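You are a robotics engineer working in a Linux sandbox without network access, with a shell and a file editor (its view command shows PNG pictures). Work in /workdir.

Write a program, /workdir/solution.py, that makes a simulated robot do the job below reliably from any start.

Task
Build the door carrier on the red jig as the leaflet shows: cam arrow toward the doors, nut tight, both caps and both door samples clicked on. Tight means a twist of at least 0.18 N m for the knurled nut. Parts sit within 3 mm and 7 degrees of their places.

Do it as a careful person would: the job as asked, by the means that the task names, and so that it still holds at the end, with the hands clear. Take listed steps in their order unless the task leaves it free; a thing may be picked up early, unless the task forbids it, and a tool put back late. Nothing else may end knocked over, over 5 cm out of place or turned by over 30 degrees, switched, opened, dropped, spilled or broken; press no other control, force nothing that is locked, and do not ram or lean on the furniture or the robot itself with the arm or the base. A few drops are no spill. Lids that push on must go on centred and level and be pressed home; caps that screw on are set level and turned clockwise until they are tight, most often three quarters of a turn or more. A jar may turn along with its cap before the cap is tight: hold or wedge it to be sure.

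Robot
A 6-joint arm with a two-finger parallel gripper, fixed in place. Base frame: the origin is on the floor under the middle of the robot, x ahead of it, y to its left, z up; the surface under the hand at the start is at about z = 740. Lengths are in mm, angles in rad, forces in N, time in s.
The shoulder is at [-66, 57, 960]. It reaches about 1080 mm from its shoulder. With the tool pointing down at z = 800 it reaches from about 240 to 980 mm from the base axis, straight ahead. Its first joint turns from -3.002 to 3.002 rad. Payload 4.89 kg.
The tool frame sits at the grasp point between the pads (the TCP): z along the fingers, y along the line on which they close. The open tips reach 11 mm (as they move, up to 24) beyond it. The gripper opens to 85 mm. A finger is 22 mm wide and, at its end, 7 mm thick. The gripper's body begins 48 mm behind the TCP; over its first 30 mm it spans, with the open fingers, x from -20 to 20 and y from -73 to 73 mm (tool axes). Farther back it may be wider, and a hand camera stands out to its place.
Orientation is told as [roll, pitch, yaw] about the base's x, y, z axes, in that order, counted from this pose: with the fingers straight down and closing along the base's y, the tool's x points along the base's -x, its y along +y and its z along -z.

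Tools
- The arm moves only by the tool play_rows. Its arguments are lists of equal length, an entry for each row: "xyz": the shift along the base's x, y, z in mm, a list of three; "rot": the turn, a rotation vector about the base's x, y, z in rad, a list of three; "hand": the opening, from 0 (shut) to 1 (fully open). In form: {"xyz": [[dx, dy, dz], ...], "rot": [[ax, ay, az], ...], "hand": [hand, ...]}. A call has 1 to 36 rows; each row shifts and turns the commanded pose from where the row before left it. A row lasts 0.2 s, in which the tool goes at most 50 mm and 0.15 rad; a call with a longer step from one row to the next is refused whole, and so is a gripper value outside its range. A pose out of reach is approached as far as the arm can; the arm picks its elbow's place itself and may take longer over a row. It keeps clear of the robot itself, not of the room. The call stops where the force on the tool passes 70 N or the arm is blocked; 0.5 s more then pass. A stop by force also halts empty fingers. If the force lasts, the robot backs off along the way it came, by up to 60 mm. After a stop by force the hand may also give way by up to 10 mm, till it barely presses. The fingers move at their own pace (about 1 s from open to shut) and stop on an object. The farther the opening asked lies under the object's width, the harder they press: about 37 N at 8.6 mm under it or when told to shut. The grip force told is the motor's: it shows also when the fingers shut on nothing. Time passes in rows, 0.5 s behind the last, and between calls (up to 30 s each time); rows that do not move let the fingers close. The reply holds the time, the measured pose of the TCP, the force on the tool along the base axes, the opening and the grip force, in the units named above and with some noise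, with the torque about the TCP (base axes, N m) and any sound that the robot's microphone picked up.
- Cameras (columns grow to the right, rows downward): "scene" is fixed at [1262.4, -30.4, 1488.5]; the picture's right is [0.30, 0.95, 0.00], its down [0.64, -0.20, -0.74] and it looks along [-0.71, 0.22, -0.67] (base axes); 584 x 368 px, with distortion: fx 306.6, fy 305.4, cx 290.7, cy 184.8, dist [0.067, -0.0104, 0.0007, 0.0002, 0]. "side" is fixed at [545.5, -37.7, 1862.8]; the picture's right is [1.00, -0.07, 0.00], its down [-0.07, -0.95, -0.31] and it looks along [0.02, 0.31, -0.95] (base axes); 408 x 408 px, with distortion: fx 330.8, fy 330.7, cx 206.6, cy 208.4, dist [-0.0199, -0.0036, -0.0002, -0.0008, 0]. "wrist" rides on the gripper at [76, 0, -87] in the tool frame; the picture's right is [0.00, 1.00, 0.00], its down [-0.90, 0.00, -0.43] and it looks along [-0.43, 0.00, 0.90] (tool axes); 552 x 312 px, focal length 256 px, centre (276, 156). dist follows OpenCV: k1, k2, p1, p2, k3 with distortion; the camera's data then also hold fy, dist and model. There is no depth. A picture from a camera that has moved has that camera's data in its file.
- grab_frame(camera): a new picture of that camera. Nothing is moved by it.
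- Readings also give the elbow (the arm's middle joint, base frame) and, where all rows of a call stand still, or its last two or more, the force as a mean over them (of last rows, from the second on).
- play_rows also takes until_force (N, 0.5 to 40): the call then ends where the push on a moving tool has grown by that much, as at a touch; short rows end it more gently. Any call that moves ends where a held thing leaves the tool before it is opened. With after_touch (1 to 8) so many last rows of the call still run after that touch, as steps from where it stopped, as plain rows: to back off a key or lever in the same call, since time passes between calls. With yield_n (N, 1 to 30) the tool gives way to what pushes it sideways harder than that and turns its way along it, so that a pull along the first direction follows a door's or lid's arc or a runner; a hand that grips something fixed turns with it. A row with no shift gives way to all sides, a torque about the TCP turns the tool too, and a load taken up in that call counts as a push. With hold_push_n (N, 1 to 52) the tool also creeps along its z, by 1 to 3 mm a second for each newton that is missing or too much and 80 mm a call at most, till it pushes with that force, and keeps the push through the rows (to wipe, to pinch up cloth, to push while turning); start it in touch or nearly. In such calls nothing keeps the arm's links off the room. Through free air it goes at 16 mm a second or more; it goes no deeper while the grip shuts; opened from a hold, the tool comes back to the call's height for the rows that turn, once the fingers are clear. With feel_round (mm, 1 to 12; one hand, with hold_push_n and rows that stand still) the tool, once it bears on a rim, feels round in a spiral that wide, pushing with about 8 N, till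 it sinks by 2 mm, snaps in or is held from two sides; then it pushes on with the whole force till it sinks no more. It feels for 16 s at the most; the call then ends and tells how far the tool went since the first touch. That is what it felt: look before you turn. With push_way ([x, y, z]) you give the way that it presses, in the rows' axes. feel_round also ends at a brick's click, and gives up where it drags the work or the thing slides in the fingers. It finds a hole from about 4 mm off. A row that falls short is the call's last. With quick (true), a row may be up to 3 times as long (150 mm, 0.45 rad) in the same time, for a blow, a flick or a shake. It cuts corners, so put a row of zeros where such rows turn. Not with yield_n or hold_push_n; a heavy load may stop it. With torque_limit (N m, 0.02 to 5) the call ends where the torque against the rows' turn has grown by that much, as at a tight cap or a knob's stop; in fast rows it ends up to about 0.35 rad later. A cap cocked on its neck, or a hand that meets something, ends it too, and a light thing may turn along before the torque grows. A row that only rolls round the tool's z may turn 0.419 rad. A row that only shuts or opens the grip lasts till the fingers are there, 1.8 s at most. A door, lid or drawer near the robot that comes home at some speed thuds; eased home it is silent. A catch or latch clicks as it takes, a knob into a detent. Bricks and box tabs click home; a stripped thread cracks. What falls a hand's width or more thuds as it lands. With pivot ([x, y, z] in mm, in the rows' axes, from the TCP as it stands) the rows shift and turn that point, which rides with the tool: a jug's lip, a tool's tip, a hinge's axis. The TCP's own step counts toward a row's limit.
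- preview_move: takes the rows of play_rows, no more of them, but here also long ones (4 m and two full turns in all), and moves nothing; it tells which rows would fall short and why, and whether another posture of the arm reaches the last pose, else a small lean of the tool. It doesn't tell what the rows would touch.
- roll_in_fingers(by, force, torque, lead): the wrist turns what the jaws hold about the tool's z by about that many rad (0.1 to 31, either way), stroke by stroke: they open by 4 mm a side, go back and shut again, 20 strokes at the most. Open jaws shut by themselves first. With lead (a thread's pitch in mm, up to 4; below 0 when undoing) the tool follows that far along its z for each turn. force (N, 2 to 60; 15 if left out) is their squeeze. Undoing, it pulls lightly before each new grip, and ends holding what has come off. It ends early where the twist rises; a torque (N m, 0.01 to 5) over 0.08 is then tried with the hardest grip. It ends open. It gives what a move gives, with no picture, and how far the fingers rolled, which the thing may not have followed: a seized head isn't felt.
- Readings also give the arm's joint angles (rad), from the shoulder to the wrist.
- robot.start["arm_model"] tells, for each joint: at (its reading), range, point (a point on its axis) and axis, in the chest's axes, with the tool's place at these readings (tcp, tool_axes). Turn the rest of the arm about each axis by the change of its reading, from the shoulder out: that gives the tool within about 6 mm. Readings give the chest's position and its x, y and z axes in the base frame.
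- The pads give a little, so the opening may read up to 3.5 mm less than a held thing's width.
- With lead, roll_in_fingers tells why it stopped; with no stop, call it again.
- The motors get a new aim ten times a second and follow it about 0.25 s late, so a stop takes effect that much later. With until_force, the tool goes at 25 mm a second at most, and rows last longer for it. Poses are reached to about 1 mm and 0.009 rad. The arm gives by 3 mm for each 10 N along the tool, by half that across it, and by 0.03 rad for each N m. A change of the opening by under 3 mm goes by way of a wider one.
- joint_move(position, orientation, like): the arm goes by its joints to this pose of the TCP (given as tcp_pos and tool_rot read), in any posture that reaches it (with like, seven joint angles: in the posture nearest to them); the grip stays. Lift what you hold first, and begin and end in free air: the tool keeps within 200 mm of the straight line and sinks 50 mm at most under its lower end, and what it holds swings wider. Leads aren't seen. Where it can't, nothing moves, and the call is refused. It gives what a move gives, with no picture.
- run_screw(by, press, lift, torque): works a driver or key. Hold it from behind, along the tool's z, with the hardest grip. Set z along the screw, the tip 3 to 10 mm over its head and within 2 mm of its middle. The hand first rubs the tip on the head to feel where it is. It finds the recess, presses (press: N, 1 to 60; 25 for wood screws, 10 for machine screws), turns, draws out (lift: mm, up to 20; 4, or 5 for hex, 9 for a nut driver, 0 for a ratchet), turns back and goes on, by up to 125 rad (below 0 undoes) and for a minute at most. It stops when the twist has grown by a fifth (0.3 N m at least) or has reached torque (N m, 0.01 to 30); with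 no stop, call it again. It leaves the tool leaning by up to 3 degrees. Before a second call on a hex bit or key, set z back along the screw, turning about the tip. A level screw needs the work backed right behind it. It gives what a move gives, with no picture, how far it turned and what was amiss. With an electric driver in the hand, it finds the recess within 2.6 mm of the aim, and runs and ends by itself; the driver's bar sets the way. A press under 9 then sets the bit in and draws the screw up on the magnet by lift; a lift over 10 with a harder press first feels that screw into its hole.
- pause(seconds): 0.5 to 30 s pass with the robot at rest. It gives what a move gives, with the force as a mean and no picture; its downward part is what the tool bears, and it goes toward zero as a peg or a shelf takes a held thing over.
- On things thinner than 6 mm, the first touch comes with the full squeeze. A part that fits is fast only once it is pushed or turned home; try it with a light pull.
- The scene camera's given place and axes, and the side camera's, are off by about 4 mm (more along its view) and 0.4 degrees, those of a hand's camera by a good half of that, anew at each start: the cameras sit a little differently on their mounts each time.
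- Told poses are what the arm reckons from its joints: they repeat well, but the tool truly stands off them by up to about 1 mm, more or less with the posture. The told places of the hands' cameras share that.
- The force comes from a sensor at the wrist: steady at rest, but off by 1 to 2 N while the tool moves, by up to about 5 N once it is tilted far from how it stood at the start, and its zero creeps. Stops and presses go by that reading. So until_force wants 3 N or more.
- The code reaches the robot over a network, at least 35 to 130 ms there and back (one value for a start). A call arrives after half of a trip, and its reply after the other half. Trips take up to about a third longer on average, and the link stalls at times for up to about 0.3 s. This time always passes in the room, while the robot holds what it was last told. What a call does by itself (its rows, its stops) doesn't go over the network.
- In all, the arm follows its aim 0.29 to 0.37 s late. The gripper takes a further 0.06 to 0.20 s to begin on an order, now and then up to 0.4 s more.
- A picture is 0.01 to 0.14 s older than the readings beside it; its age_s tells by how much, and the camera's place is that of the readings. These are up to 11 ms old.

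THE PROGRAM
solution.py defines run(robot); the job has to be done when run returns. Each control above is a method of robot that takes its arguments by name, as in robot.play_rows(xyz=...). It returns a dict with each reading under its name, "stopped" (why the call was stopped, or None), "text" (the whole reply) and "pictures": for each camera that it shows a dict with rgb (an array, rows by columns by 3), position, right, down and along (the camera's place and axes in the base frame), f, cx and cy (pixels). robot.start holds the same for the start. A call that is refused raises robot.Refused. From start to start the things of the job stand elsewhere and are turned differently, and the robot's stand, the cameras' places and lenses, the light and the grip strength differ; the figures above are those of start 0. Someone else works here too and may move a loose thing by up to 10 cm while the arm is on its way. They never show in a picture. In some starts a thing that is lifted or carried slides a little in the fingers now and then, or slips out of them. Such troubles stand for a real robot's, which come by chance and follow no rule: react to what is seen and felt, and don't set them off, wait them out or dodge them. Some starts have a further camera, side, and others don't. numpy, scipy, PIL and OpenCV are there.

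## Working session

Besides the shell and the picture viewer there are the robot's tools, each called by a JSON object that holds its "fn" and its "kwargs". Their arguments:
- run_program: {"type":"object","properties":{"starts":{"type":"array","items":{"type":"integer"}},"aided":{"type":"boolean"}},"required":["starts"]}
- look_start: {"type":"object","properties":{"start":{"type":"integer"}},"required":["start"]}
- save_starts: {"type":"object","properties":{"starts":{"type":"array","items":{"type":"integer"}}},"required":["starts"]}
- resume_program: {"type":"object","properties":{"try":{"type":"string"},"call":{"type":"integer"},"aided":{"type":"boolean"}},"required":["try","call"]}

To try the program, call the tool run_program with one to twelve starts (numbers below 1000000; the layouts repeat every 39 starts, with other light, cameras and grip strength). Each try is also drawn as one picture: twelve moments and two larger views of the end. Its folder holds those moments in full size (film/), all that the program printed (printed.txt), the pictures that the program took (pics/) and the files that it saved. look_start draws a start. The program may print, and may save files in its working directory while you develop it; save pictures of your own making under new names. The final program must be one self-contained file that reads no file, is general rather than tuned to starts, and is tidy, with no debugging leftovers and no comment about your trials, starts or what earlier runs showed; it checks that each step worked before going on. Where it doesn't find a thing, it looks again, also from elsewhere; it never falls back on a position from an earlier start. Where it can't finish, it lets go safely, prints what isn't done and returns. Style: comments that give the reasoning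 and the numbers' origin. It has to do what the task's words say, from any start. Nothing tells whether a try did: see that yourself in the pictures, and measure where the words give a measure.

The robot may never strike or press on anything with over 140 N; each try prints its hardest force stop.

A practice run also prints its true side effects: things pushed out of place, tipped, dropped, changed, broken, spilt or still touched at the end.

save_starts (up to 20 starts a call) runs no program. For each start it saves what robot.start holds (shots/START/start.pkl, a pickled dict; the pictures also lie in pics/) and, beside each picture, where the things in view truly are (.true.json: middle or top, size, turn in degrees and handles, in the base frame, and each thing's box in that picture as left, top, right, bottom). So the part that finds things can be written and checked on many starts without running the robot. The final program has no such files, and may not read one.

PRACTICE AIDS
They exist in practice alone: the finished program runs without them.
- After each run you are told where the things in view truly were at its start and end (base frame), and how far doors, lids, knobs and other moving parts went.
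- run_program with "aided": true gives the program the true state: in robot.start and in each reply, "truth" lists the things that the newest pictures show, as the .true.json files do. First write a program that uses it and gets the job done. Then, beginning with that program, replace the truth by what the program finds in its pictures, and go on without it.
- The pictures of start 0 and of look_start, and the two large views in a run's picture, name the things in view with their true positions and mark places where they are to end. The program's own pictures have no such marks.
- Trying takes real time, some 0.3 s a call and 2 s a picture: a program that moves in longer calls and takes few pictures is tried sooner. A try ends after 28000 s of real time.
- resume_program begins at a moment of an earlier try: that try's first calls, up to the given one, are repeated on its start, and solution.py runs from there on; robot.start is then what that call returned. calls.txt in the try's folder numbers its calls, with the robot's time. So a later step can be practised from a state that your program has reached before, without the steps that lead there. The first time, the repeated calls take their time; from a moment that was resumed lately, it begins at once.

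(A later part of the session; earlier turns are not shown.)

```bash
cd /workdir; wc -l src/*.py; cat src/a_geometry.py src/b_shapes.py
```

```text
   232 src/a_geometry.py
   193 src/b_shapes.py
   270 src/c_vision.py
   398 src/d_motion.py
   247 src/e_find.py
   178 src/f_scout.py
   324 src/g_grasp.py
    45 src/h_steps.py
   338 src/i_job.py
  2225 total
import collections
import functools
import itertools

import cv2
import numpy as np
from scipy import ndimage
from scipy.spatial import ConvexHull
from scipy.spatial.transform import Rotation

cv2.setNumThreads(1)


# ======================================================================================
# Poses (4 x 4 matrices, mm) and shapes
# ======================================================================================

X, Y, Z = np.eye(3)
rad = np.radians


def unit(v):
    return v / np.maximum(np.linalg.norm(v, axis=-1, keepdims=True), 1e-9)


def pose(at=(0, 0, 0), turn=(0, 0, 0)):
    """A pose from a position and a rotation vector or matrix."""
    T = np.eye(4)
    turn = np.asarray(turn, float)
    T[:3, :3] = turn if turn.ndim == 2 else cv2.Rodrigues(turn)[0]
    T[:3, 3] = at
    return T


def flat(x, y, z, yaw=0.0):
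    return pose((x, y, z), Z * yaw)


def inv(T):
    return pose(-T[:3, :3].T @ T[:3, 3], T[:3, :3].T)


def apply(T, points):
    return np.asarray(points, float) @ T[:3, :3].T + T[:3, 3]


def shifted(T, by):
    return pose(T[:3, 3] + by, T[:3, :3])


def rotvec(R):
    return Rotation.from_matrix(R[:3, :3]).as_rotvec()


def yaw_of(T):
    return np.arctan2(T[1, 0], T[0, 0])


def tilt_of(T):
    return np.arccos(np.clip(T[2, 2], -1, 1))


def wrap(angle):
    return (angle + np.pi) % (2 * np.pi) - np.pi


def turn_between(a, b):
    """The shortest rotation (as a vector) that takes direction a to direction b."""
    axis = np.cross(a, b)
    if np.linalg.norm(axis) < 1e-6:
        axis = np.cross(a, X if abs(a[0]) < 0.9 else Y)
    return unit(axis) * np.arccos(np.clip(np.dot(a, b), -1, 1))


def disc(radius):
    """A round kernel for widening or narrowing masks and maps."""
    k = np.arange(-int(radius), int(radius) + 1)
    return (np.hypot(k, k[:, None]) <= radius + 0.3).astype(np.uint8)


def ring(outline, z):
    return np.c_[outline, np.full(len(outline), float(z))]


def circle(r, x=0.0, y=0.0, n=24):
    a = np.arange(n) * 2 * np.pi / n
    return np.c_[x + r * np.cos(a), y + r * np.sin(a)]


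def rect(x0, x1, y0, y1):
    return np.array([(x0, y0), (x1, y0), (x1, y1), (x0, y1)], float)


def mirrored(right_half):
    half = np.array(right_half, float)
    return np.r_[half, half[::-1] * (-1, 1)]


def prism(outline, z0, z1):
    """A convex solid is kept as its two end rings, corner by corner."""
    return np.array([ring(outline, z0), ring(outline, z1)])


def box(x0, x1, y0, y1, z0, z1):
    return prism(rect(x0, x1, y0, y1), z0, z1)


def faces(solid):
    """Outward normals and offsets of a solid's side faces, then of its two ends."""
    low, high = solid
    middle = solid.mean(axis=(0, 1))
    side = np.cross(np.roll(high, -1, 0) - low, high - np.roll(low, -1, 0))
    end = np.cross(low - low.mean(0), np.roll(low, -1, 0) - low.mean(0)).sum(0)
    normals = unit(np.r_[side, [end, end]])
    points = np.r_[low, [low[0], high[0]]]
    normals *= np.sign(((points - middle) * normals).sum(1))[:, None]
    return normals, (normals * points).sum(1)


def hidden(eye, points, normals, offsets):
    """Which points a convex solid hides from the eye (clipping of the lines of sight)."""
    room = offsets - 0.15 - points @ normals.T
    rate = (eye - points) @ normals.T
    t = room / np.where(np.abs(rate) < 1e-9, 1e-9, rate)
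    enter = np.where(rate < 0, t, 0).max(1)
    leave = np.where(rate >= 0, t, 1).min(1)
    return enter < leave


class Shape:
    """Convex solids plus flat marks (hole rims, labels), sampled along their edges.

    Solids in `bulk` hide things and stand in the way, but their edges are not matched.
    A mark is (closed outline, normal of the face it lies on).
    """

    def __init__(self, solids, marks=(), bulk=(), step=2.5):
        self.solids = list(solids) + list(bulk)
        self.faces = [faces(s) for s in self.solids]
        self.corners = np.concatenate([s.reshape(-1, 3) for s in self.solids])
        self.middle = (self.corners.min(0) + self.corners.max(0)) / 2
        self.radius = np.linalg.norm(self.corners - self.middle, axis=1).max()
        rows = [np.zeros((0, 12))]
        for k, (low, high) in enumerate(solids):
            normals, n, edges = self.faces[k][0], len(low), []
            for i in range(n):
                j = (i + 1) % n
                edges += [(low[i], low[j], normals[i], normals[n]),
                          (high[i], high[j], normals[i], normals[n + 1]),
                          (low[j], high[j], normals[i], normals[j])]
            samples = self._sample(edges, step)
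            for other, (normals, offsets) in enumerate(self.faces):
                if other != k:  # a joint between two solids shows no edge
                    samples = samples[(samples[:, :3] @ normals.T - offsets).max(1) > 0.3]
            rows.append(samples)
        unmarked = sum(map(len, rows))
        for outline, normal in marks:
            edges = [(a, b, normal, normal) for a, b in zip(outline, np.roll(outline, -1, 0))]
            rows.append(self._sample(edges, step / 2))
        self.points, self.along, self.side_a, self.side_b = np.split(np.concatenate(rows), 4, axis=1)
        self.marked = np.arange(len(self.points)) >= unmarked
        # Facets of a round side show an edge only where they form the outline.
        self.smooth = ((self.side_a * self.side_b).sum(1) > 0.9) & ~self.marked

    def skin(self):
        """Points on the surface, close enough that no finger fits between them."""
        step = 4.0 if self.radius < 60 else 6.0 if self.radius < 240 else 14.0
        return np.concatenate([self._skin(s, step) for s in self.solids])

    def centre(self):
        """The centre of mass, taking all solids to be equally dense."""
        pieces = []
        for solid in self.solids:
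            corners = solid.reshape(-1, 3)
            pieces += [np.r_[face, [corners.mean(0)]] for face in corners[ConvexHull(corners).simplices]]
        return np.average(np.mean(pieces, 1), 0, np.abs(np.linalg.det(np.diff(pieces, axis=1))))

    def lowest(self, T):
        return apply(T, self.corners)[:, 2].min()

    def lying(self, R, x, y, level):
        """The pose, turned by R, that touches the level and has its centre over (x, y)."""
        T = pose(turn=R[:3, :3]) @ pose(-self.centre)
        return shifted(T, (x, y, level - self.lowest(T)))

    @staticmethod
    def _sample(edges, step):
        rows = []
        for a, b, side_a, side_b in edges:
            n = max(1, round(np.linalg.norm(b - a) / step))
            points = a + np.outer((np.arange(n) + 0.5) / n, b - a)
            rows.append(np.c_[points, np.tile(np.r_[unit(b - a), side_a, side_b], (n, 1))])
        return np.concatenate(rows)

    @staticmethod
    def _skin(solid, step):
        low, high = solid
        lines = []
        for t in np.linspace(0, 1, int(np.linalg.norm(high - low, axis=1).max() / step) + 2):
            loop = low + t * (high - low)
            middle = loop.mean(0)
            inward = int(np.linalg.norm(loop - middle, axis=1).max() / step) + 1 if t in (0, 1) else 1
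            for k in range(inward):
                a = loop + (middle - loop) * k / inward
                for p, q in zip(a, np.roll(a, -1, 0)):
                    lines.append(np.linspace(p, q, int(np.linalg.norm(q - p) / step) + 1, endpoint=False))
        points = np.concatenate(lines)
        return points[np.unique(np.round(points * 1.5 / step), axis=0, return_index=True)[1]]

    def hides(self, T, eye, points):
        """Which points (base frame) this shape, standing at T, hides from the eye."""
        back = inv(T)
        eye, points = apply(back, eye), apply(back, points)
        sight = unit(points - eye)
        near = np.flatnonzero(np.linalg.norm(np.cross(self.middle - eye, sight), axis=1) < self.radius)
        out = np.zeros(len(points), bool)
        for normals, offsets in self.faces if len(near) else ():
            out[near] |= hidden(eye, points[near], normals, offsets)
        return out

    def visible(self, T, eye):
        """Indices of the edge samples that can show from the eye."""
        sight = unit(apply(inv(T), eye) - self.points)
        a, b = (sight * self.side_a).sum(1), (sight * self.side_b).sum(1)
        index = np.flatnonzero(np.where(self.smooth, a * b < 0, np.maximum(a, b) > 0.05))
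        return index[~self.hides(T, eye, apply(T, self.points[index]))]

    def depth_inside(self, points):
        """How deep points (own frame) lie inside the shape; below zero they are outside."""
        return np.max([(offsets - points @ normals.T).min(1) for normals, offsets in self.faces], axis=0)


# ======================================================================================
# The things of the job. Sizes in mm, measured on close pictures from several sides.
# Each shape's origin lies on its underside, under the hole or pin that locates it.
# ======================================================================================

def rod(r, x, y, z0, z1):
    return prism(circle(r, x, y, 16), z0, z1)


def pin(x, y, z0, z1):
    """An 8 mm pin whose last 4 mm taper."""
    return [rod(4, x, y, z0, z1 - 4), np.array([ring(circle(4, x, y, 16), z1 - 4), ring(circle(2.6, x, y, 16), z1)])]


def swept(profile, y0, y1):
    """A profile given in x and z, drawn out along y."""
    x, z = np.array(profile, float).T
    return np.array([np.c_[x, np.full(len(x), y), z] for y in (y0, y1)])


def rounded_box(x0, x1, y0, y1, z0, z1, r=2.5):
    """Rounded long edges count only where they form the outline, hence the fine facets."""
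    a = rad([0, 22.5, 45, 67.5, 90])
    section = np.concatenate([np.c_[y + r * np.cos(a + k * np.pi / 2), z + r * np.sin(a + k * np.pi / 2)]
                              for k, (y, z) in enumerate([(y1 - r, z1 - r), (y0 + r, z1 - r),
                                                          (y0 + r, z0 + r), (y1 - r, z0 + r)])])
    return np.array([np.c_[np.full(len(section), x), section] for x in (x0, x1)])


def on_top(outline, z):
    return ring(outline, z), Z


def arm_seat(side):
    """An arm's place on the jig: on pins 40 and 70 mm from the stud, 45 degrees off the middle."""
    return flat(0, 0, 100, rad(-90 + 45 * side)) @ flat(40, 0, 0)


JIG_LABEL = box(-25.5, 25.5, -150.1, -131, 10.8, 10.9)


def jig_shape():
    """Origin: on the table under the stud; the doors come at -y, the dampers at +y."""
    solids = [prism(mirrored([(129.8, -165), (169.7, -110), (60.5, 64)]), 0, 10.9),
              prism(mirrored([(44.8, -75.2), (74.7, -45.3), (74.7, 61.4)]), 92.6, 99.9),
              box(-6.8, 6.8, -6.8, 6.8, 99.9, 122.1), rod(4.75, 0, 0, 122.1, 138.5),
              box(-61.8, 61.8, 33.6, 55.8, 99.9, 108.4)]
    marks = [(JIG_LABEL[1], Z)]
    for side in (-1, 1):
        marks.append(on_top(rect(7.4 * side, 58.7 * side, 37.2, 52.1), 108.4))
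        on_arm = pin(0, 0, -0.1, 17.1) + pin(30, 0, -0.1, 17.1) + [
            box(120.6, 138.2, -24.6, 24.6, -89.1, -22.5),
            box(120.6, 138.2, 18.6, 24.6, -22.5, -16), box(120.6, 138.2, -24.6, -18.6, -22.5, -16)]
        solids += [apply(arm_seat(side), s) for s in on_arm]
    return Shape(solids, marks, bulk=[rod(22, 0, 0, 10.9, 92.6)], step=4)


def board_shape(side):
    """side is +1 for the right board and -1 for the left, its mirror image."""
    fittings = [box(-97, -61, 11, 59, 12, 44), box(-97, -61, -129, -78, 12, 22), rod(3, -6.5, -30.5, 12, 18)]
    fittings += [box(x, x + 7, y, y + 16, 12, 33) for x in (53.5, 79) for y in (41, 133)]
    return Shape([box(-115, 115, -165, 165, 0, 12)], bulk=[s * (side, 1, 1) for s in fittings], step=6)


def holder_shape(side):
    """The socket opens toward +x; the side block of the right holder lies at -y."""
    mouth = np.array([(61.2, -11.1, 3.5), (61.2, 11.1, 3.5), (61.2, 11.1, 19.6), (61.2, -11.1, 19.6)])
    return Shape([rounded_box(-20.2, 61.2, -15.9, 15.9, 0, 27),
                  rounded_box(4, 59, -28.9, -15.9, 2.5, 23.2) * (1, side, 1)],
                 [on_top(circle(3.8), 27), on_top(circle(7, 45), 27), on_top(rect(14, 19.9, -8.4, 8.4), 27),
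                  on_top(rect(23, 28.9, -8.4, 8.4), 27), (mouth, X)])


def door_shape():
    """The panel's back lies at y = 0; the tongue points along +y, its middle at z = 86.5."""
    taper = np.array([[(-w, y, 86.5 - h), (w, y, 86.5 - h), (w, y, 86.5 + h), (-w, y, 86.5 + h)]
                      for w, y, h in ((10.25, 43.7, 7.5), (6.05, 50.1, 3.5))])
    plate = swept([(31.5, 95.3), (-31.5, 95.3), (-31.5, 70), (-24, 62), (24, 62), (31.5, 70)], 0, 4.6)
    knob = swept(circle(10, 0, 49, 12), -35.5, -17.8)
    return Shape([box(-59.9, 59.9, -17.8, 0, 0, 99.8), plate, box(-12.5, 12.5, 4.6, 24.5, 75.5, 97.8),
                  box(-10.25, 10.25, 24.5, 43.7, 79, 94), taper], bulk=[knob], step=3)


def cam_shape():
    """A disc drawn out to a nose along +x, which carries the arrow."""
    a = rad(np.linspace(53.5, 306.5, 27))
    outline = np.r_[28 * np.c_[np.cos(a), np.sin(a)], [(41.2, -1.6), (41.2, 1.6)]]
    return Shape([prism(outline, 0, 12)], [on_top(rect(-7.3, 7.3, -7.3, 7.3), 12),
                                           on_top([(21.7, -7.5), (38, 0), (21.7, 7.5)], 12)])


def washer_shape(r, height, hole):
    return Shape([prism(circle(r, n=32), 0, height)],
                 [on_top(circle(hole), height), (ring(circle(hole), 0), -Z)])


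LEAFLET_SLOPE = pose((0, 0, 9), X * rad(60))  # an A3 sheet that leans back by 30 degrees
SHAPES = {
    "jig": jig_shape(),
    "left board": board_shape(-1),
    "right board": board_shape(1),
    "leaflet": Shape([apply(LEAFLET_SLOPE, box(-210, 210, 0, 297, -2, 0))],
                     bulk=[np.array([[(x, 2, 0), (x, 200, 0), (x, 125, 215)] for x in (-200, 200)], float)], step=8),
    "arm": Shape([box(-20.5, 48.2, -18, 18, 0, 12.5),
                  swept([(48.2, 0), (110.4, -22), (110.4, -9.5), (48.2, 12.5)], -18, 18),
                  box(110.4, 203.4, -18, 18, -22, -9.5), box(200.3, 203.4, -18, 18, -9.5, 11.8),
                  *pin(182, 0, -9.5, 36.4)],
                 [on_top(circle(4.4), 12.5), on_top(circle(4.4, 30), 12.5),  # the holes, then the two bends
                  on_top([(48.2, -13), (48.2, 13)], 12.5), on_top([(110.4, -13), (110.4, 13)], -9.5)], step=3),
    "left holder": holder_shape(-1),
    "right holder": holder_shape(1),
    "door": door_shape(),
    "damper": Shape([box(-25, 25, -6.9, 6.9, 0, 17.8),
                     np.array([np.c_[np.full(16, x), circle(1.9, 0, 4.8, 16)] for x in (25, 38)])], step=2),
    "cam": cam_shape(),
    "nut": washer_shape(16.5, 14.7, 5.4),
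    "bush": washer_shape(12.8, 7.7, 4.5),
    "cap": Shape([prism(circle(9.9, n=32), 0, 12.8),
                  np.array([ring(circle(9.9, n=32), 12.8), ring(circle(9.1, n=32), 13.8)])],
                 [(ring(circle(4.3), 0), -Z)]),
}
PARTS = {"arm": 2, "door": 2, "left holder": 1, "right holder": 1, "cam": 1, "nut": 1, "damper": 2, "bush": 2, "cap": 2}
BOARDS = ("left board", "right board")
SIDES = {1: "right", -1: "left"}
ROUND = ("nut", "bush", "cap")  # any turn about their own z is as good as another
TWO_FACED = ("nut", "bush")  # and these are the same upside down
COLOUR_OF = {**dict.fromkeys(SHAPES, "grey"), "jig": "red", "left board": "wood", "right board": "wood",
             "leaflet": "white", "damper": "blue", "bush": "brass", "cam": "dark", "cap": "dark"}


@functools.lru_cache(None)
def rests(kind):
    """The turns (upright first) in which a part lies still: tipping it by 13 degrees lifts it."""
    shape, ups = SHAPES[kind], [Z]
    if shape.radius > 150:
        return [np.eye(4)]
    for up in -ConvexHull(shape.corners).equations[:, :3]:
        tipped = apply(pose(turn=turn_between(Z, up)), unit(ring(circle(np.tan(rad(13))), 1)))
        heights = ((shape.centre - shape.corners) @ np.r_[[up], tipped].T).max(0)
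        like = [np.cos(np.arccos(u[2]) - np.arccos(np.clip(up[2], -1, 1))) if kind in ROUND else u @ up for u in ups]
        if heights[0] < heights[1:].min() + 0.06 and max(like) < np.cos(rad(15)) and (up[2] > -0.9 or kind not in TWO_FACED):
            ups.append(unit(up))
    return [pose(turn=turn_between(up, Z)) for up in ups]


# The hand. Its camera sits in the tool frame as the robot's description gives it.
HAND_CAMERA = pose((75.6, 0, -87), np.array([(0, 1, 0), (-0.9027, 0, -0.4303), (-0.4303, 0, 0.9027)]).T)
FULL_OPENING = 85.0


def tip_reach(opening):
    """How far the tips stand beyond the TCP: they ride on links of 57 mm (11 open, 24 shut)."""
    return np.sqrt(57.05 ** 2 - (opening / 2 - 5.2) ** 2) - 32.6


@functools.lru_cache(None)
def finger_shape(opening):
    """What the fingers hide in the hand camera's picture, with a millimetre to spare."""
    h, tip = opening / 2, tip_reach(opening)
    one = [box(-12, 12, h - 1, h + 8, tip - 38, tip + 1), box(-10, 10, h + 7, h + 15, tip - 38, tip - 4),
           box(-16, 16, h - 1, h + 20, tip - 58, tip - 36), box(-15, 15, h + 15, h + 36, tip - 56, tip - 37),
           np.array([ring(rect(-15, 15, h + 15, h + 36), tip - 45), ring(rect(-15, 15, 45, 75), -70)])]
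    return Shape([], bulk=one + [s * (1, -1, 1) for s in one])


def hand_boxes(opening, shut=None):
    """Boxes (low and high corners, y >= 0 half) round the hand while it shuts down to `shut`."""
    shut = opening if shut is None else shut
    h, inner, high, low = opening / 2, shut / 2, tip_reach(opening), tip_reach(shut)
    return np.array([
        [(-11, inner, high - 8), (11, h + 7.5, low)],  # tips
        [(-11, inner, high - 38), (11, h + 14, low - 6)],  # fingers
        [(-16, inner, high - 58), (16, h + 32, low - 36)],  # knuckles
        [(-19, -9, -50), (19, min(h + 44, 74), low - 52)],  # links
        [(-30, -9, -90), (30, 46, -50)], [(-19, -9, -90), (19, 74, -48)],  # body
        [(-43, -9, -290), (43, 45, -85)],  # flange and wrist
        [(40, -9, -130), (108, 20, -72)], [(-60, -9, -128), (-30, 25, -76)],  # camera, cable box
    ], float)


@functools.lru_cache(None)
def hand_skin(opening, shut):
    """Points on those boxes, 12 mm apart and up to the flange."""
    points = []
    for low, high in hand_boxes(opening, shut):
        low = np.maximum(low, (-200, 0, -200))
        grid = np.meshgrid(*[np.linspace(a, b, int((b - a) / 12) + 2) for a, b in zip(low, high)])
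        grid = np.stack(grid, -1).reshape(-1, 3)
        points.append(grid[((grid == low) | (grid == high)).any(1)])
    points = np.concatenate(points)
    return np.r_[points, points * (1, -1, 1)]
```

```bash
cd /workdir; cat src/c_vision.py
```

```text
# ======================================================================================
# Pictures, and fitting a shape's edges to them
# ======================================================================================

# Colours as (log red/green, log blue/green), counted from the table's own blue, which takes
# out the light's and the camera's cast. Shadows leave these alone. Black and white are "grey".
COLOURS = {"table": [(0, 0)], "wood": [(0.33, -0.45)], "red": [(0.58, -0.16), (0.9, -0.2)],
           "blue": [(-0.16, 0.23)], "brass": [(0.38, -0.85)], "grey": [(0.18, -0.16)],
           "robot": [(-0.17, 0.03)]}


def chroma(rgb):
    logs = np.log(cv2.GaussianBlur(rgb.astype(np.float32), (0, 0), 0.7) + 8)
    return logs[..., ::2] - logs[..., 1:2]


class Camera:
    """What all pictures of one camera share: the correction of its told pose, and its cast."""

    def __init__(self):
        self.mount = np.eye(4)
        self.cast = np.array([-0.13, 0.07])  # the table in neutral light

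    def learn_cast(self, seen):
        """Take the table's colour from chroma samples, of which most are the table's."""
        self.cast = np.median(seen, axis=0)
        for _ in range(4):
            off = np.linalg.norm(seen - self.cast, axis=1)
            self.cast = np.median(seen[off < off.min() + 0.07], axis=0)


class View:
    """One picture with the pose of its camera (x right, y down, z along the view)."""

    def __init__(self, picture, camera=None, opening=None):
        self.f, self.centre = picture["f"], np.array([picture["cx"], picture["cy"]])
        rgb = np.ascontiguousarray(picture["rgb"])
        if "dist" in picture:
            lens = np.array([[self.f, 0, picture["cx"]], [0, picture["fy"], picture["cy"]], [0, 0, 1]])
            ideal = np.array([[self.f, 0, picture["cx"]], [0, self.f, picture["cy"]], [0, 0, 1]])
            rgb = cv2.undistort(rgb, lens, np.array(picture["dist"], float), None, ideal)
        self.rgb, self.camera = rgb, camera or Camera()
        axes = Rotation.from_matrix(np.array([picture[k] for k in ("right", "down", "along")]).T)
        self.told = pose(picture["position"], axes.as_matrix())
        self.screens = []  # (shape, pose) of what stands before everything else
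        if opening is not None:
            self.screens.append((finger_shape(round(opening)), self.told @ inv(HAND_CAMERA)))

    def levels(self):
        return self.rgb.astype(np.float32)

    def tones(self):
        """For each of the COLOURS, and for "white" and "dark", how well each pixel matches it (0 to 1)."""
        seen = chroma(self.rgb) - self.camera.cast.astype(np.float32)
        far = np.array([np.min([np.hypot(seen[..., 0] - a, seen[..., 1] - b) for a, b in spots], axis=0)
                        for spots in COLOURS.values()])
        share = np.exp((far.min(0) - far) / 0.025)
        tones = dict(zip(COLOURS, (share / share.sum(0)).astype(np.float16)))
        light = self.rgb.mean(2)
        tones["white"] = tones["grey"] * (light > 1.25 * np.average(light, weights=tones["table"] + 1e-4))
        tones["dark"] = tones["grey"] - tones["white"]
        return tones

    @property
    def T(self):
        return self.told @ self.camera.mount

    @property
    def eye(self):
        return self.T[:3, 3]

    def project(self, points):
        q = apply(inv(self.T), points)
        return self.centre + self.f * q[..., :2] / np.maximum(q[..., 2:], 1.0)

    def rays(self, pixels):
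        p = (np.asarray(pixels, float) - self.centre) / self.f
        return np.concatenate([p, np.ones_like(p[..., :1])], -1) @ self.T[:3, :3].T

    def on_level(self, pixels, z):
        rays = self.rays(pixels)
        return self.eye + rays * (z - self.eye[2]) / np.minimum(rays[..., 2:], -1e-3)

    def inside(self, pixels, margin=2.0):
        size = np.array(self.rgb.shape[1::-1])
        return ((pixels > margin) & (pixels < size - 1 - margin)).all(-1)

    def sees(self, points, others=()):
        """Which points lie in the picture, behind neither the hand nor the other things."""
        seen = self.inside(self.project(points))
        for shape, T in [*self.screens, *others]:
            if seen.any():
                seen[seen] = ~shape.hides(T, self.eye, points[seen])
        return seen

    def colours(self, pixels):
        p = np.asarray(pixels, np.float32)
        grid = p.reshape(-1, p.shape[-2] if p.ndim > 2 else 1, 2)
        out = cv2.remap(self.levels, grid, None, cv2.INTER_LINEAR, borderMode=cv2.BORDER_REPLICATE)
        return out.reshape(*p.shape[:-1], 3)

    def tone_at(self, colour, points):
        x, y = np.rint(self.project(points)).astype(int).T
        rows, columns = self.rgb.shape[:2]
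        return self.tones[colour][y.clip(0, rows - 1), x.clip(0, columns - 1)].astype(float)

    def mask(self, solids, T):
        """The pixels that these solids of a thing at T cover."""
        corners = [apply(T, solid.reshape(-1, 3)) for solid in solids]
        return painted(self.rgb.shape[:2], [self.project(c) for c in corners if ((c - self.eye) @ self.T[:3, 2]).max() > 5])


def painted(size, point_sets):
    """A mask of the convex hulls of some sets of (column, row) points."""
    out = np.zeros(size, np.uint8)
    for points in point_sets:
        hull = cv2.convexHull(np.clip(points, -2e4, 2e4).astype(np.float32))
        cv2.fillConvexPoly(out, np.round(hull * 8).astype(np.int32), 1, shift=3)
    return out


class Edges:
    """A shape's visible edge samples in one view, with the contrast along their normals."""

    STEP = 0.5  # px between the entries of a profile

    def __init__(self, view, shape, T, others, reach):
        index = shape.visible(T, view.eye)
        self.index = index = index[view.sees(apply(T, shape.points[index]), others)]
        self.count = len(index)
        if not self.count:
            return
        self.points = points = apply(T, shape.points[index])
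        self.pixels = view.project(points)
        tangent = unit(view.project(points + 0.2 * shape.along[index] @ T[:3, :3].T) - self.pixels)
        self.normal = tangent[:, ::-1] * (1, -1)
        # pixels along the normal for each mm that a point moves
        q = apply(inv(view.T), points)
        self.gain = (np.c_[self.normal, -(self.normal * q[:, :2]).sum(1) / q[:, 2]]
                     * view.f / q[:, 2:]) @ view.T[:3, :3].T
        self.offsets = np.arange(-np.ceil(reach), np.ceil(reach) + 0.01, self.STEP)
        s = np.r_[self.offsets[0] - [1, 0.5], self.offsets, self.offsets[-1] + [0.5, 1]]
        line = self.pixels[:, None] + s[:, None] * self.normal[:, None]
        left, mid, right = view.colours([line + k * tangent[:, None] for k in (-1, 0, 1)])
        strip = (left + mid + right) / 3
        across = np.linalg.norm(strip[:, 4:] - strip[:, :-4], axis=2)
        along = np.linalg.norm(ndimage.uniform_filter1d(left - right, 3, axis=1)[:, 2:-2], axis=2)
        self.slope = across
        # Contrast against the local brightness; edges that cross the sample's do not count.
        contrast = np.maximum(across - 0.6 * along, 0) / (strip[:, 2:-2].mean(2) + 25)
        peak = across >= ndimage.maximum_filter1d(across, 5, axis=1)
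        peak[:, [0, -1]] = False
        self.strength = peak * contrast ** 2 / (contrast ** 2 + 0.12 ** 2)

    def jacobian(self, origin, axes):
        """Pixels per mm of shift and per rad of turn about `origin`, along the given axes."""
        return np.c_[self.gain @ axes, np.cross(self.points - origin, self.gain) @ axes]

    def spread(self, width):
        """Profiles in which a peak also counts, for less, up to `width` px beside it."""
        out = self.strength.copy()
        for k in range(1, int(width / self.STEP) + 1):
            fade = 1 - (k * self.STEP / (width + self.STEP)) ** 2
            out[:, k:] = np.maximum(out[:, k:], fade * self.strength[:, :-k])
            out[:, :-k] = np.maximum(out[:, :-k], fade * self.strength[:, k:])
        return out

    def match(self, width):
        """Offset (px) and weight of the best peak near each sample."""
        vote = self.strength / (1 + (self.offsets / width) ** 2) ** 2
        best = np.clip(vote.argmax(1), 1, len(self.offsets) - 2)
        row = np.arange(self.count)
        a, b, c = (self.slope[row, best + k] for k in (-1, 0, 1))
        fine = np.clip(0.5 * (a - c) / np.minimum(a - 2 * b + c, -1e-3), -1, 1)
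        return self.offsets[best] + fine * self.STEP, vote[row, best]


class Fit:
    def __init__(self, T, score, count):
        self.T, self.score, self.count = T, score, count


def nudged(T, delta, origin, axes):
    return pose(origin + axes @ delta[:3], axes @ delta[3:]) @ shifted(T, -origin)


def fit(shape, T, views, sigma, others=(), axes=None, pivot=None, search=True):
    """The pose near T at which the shape's edges lie best on those of the pictures.

    sigma: how far T may be off (three mm, three rad; 0 keeps that freedom fixed), along
    `axes` and about `pivot` (a point of the shape). A coarse vote over many poses comes
    first, so that a neighbouring edge does not catch the fit; least squares follow.
    The score is the share of the visible edges that was found.
    """
    sigma = np.asarray(sigma, float)
    axes = np.eye(3) if axes is None else axes
    pivot = shape.middle if pivot is None else np.asarray(pivot, float)
    dice = np.random.default_rng(0)
    moved = np.zeros(6)

    def edges(reach):
        found = [Edges(v, shape, T, others, reach) for v in views]
        return [e for e in found if e.count]

    doubt = sigma
    while search:
        scale = max(v.f / np.linalg.norm(v.eye - apply(T, pivot)) for v in views)
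        reach = 2.5 * scale * np.hypot(doubt[:3].max(), doubt[3:].max() * shape.radius * 0.7)
        if reach < 3:
            break
        found = edges(min(reach, 40) + 2)
        if not found:
            break
        trials = np.r_[np.zeros((1, 6)), dice.normal(size=(1200, 6))]
        votes = np.zeros(len(trials))
        for e in found:
            some = np.unique(np.linspace(0, e.count - 1, 160).astype(int))
            table = np.pad(e.spread(max(1.0, reach / 6))[some], ((0, 0), (1, 1)))
            shift = e.jacobian(apply(T, pivot), axes)[some] @ (trials * doubt).T
            column = np.clip(np.rint((shift - e.offsets[0]) / e.STEP) + 1, 0, table.shape[1] - 1).astype(int)
            votes += np.take_along_axis(table, column, 1).mean(0) * e.count
        far = (((moved + trials * doubt) / np.maximum(sigma, 1e-9)) ** 2).sum(1)
        best = trials[np.argmax(votes / sum(e.count for e in found) - 0.004 * far)] * doubt
        T, moved, doubt = nudged(T, best, apply(T, pivot), axes), moved + best, doubt / 3
    score = count = 0
    for width in (2.0, 1.5, 1.0, 1.0):
        found = edges(4)
        count = sum(e.count for e in found)
        if count < 8:
            return Fit(T, 0.0, count)
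        J = np.concatenate([e.jacobian(apply(T, pivot), axes) for e in found]) * sigma
        offset, weight = np.concatenate([e.match(width) for e in found], axis=1)
        score = np.concatenate([e.match(1.5)[1] for e in found]).mean()
        # The samples of an edge err alike (bevels, glints), so a view counts for 25 samples of 1 px at most.
        weight /= np.concatenate([np.full(e.count, 1 + e.count / 25) for e in found])
        step = np.linalg.solve((J.T * weight) @ J + np.eye(6),
                               J.T @ (weight * offset) - moved / np.maximum(sigma, 1e-9)) * sigma
        T, moved = nudged(T, step, apply(T, pivot), axes), moved + step
    return Fit(T, score, count)


def calibrate(shape, T, views):
    """Correct the hand camera's mount on a shape seen from several sides.

    Returns the shape's pose. Each view may be off by a little on its own, as the arm's
    reckoning differs with its posture.
    """
    # how far off the mount (3 mm, 0.3 degrees), the level shape and the single views may be
    sigma = np.r_[[2.5] * 3, [0.005] * 3, 8, 8, 0.4, 0.001, 0.001, 0.05, [0.3] * (3 * len(views))]
    moved = np.r_[np.zeros(12), *[(fit(shape, T, [v], [4, 4, 3, 0, 0, 0]).T - T)[:3, 3] for v in views]]
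    for width in (3, 3, 2.5, 2, 1.5, 1.2, 1, 1):
        normal, pull = np.eye(len(sigma)), -moved / sigma
        for k, view in enumerate(views):
            own = slice(12 + 3 * k, 15 + 3 * k)
            edges = Edges(view, shape, shifted(T, moved[own]), (), 2 * width + 2)
            if edges.count:
                offset, weight = edges.match(width)
                J = np.zeros((edges.count, len(sigma)))
                J[:, :6] = -edges.jacobian(view.eye, view.T[:3, :3])
                J[:, 6:12], J[:, own] = edges.jacobian(T[:3, 3], np.eye(3)), edges.gain
                J *= sigma
                normal, pull = normal + (J.T * weight) @ J, pull + J.T @ (weight * offset)
        step = np.linalg.solve(normal, pull) * sigma
        views[0].camera.mount = views[0].camera.mount @ pose(step[:3], step[3:6])
        T, moved = nudged(T, step[6:12], T[:3, 3], np.eye(3)), moved + step
    return T
```

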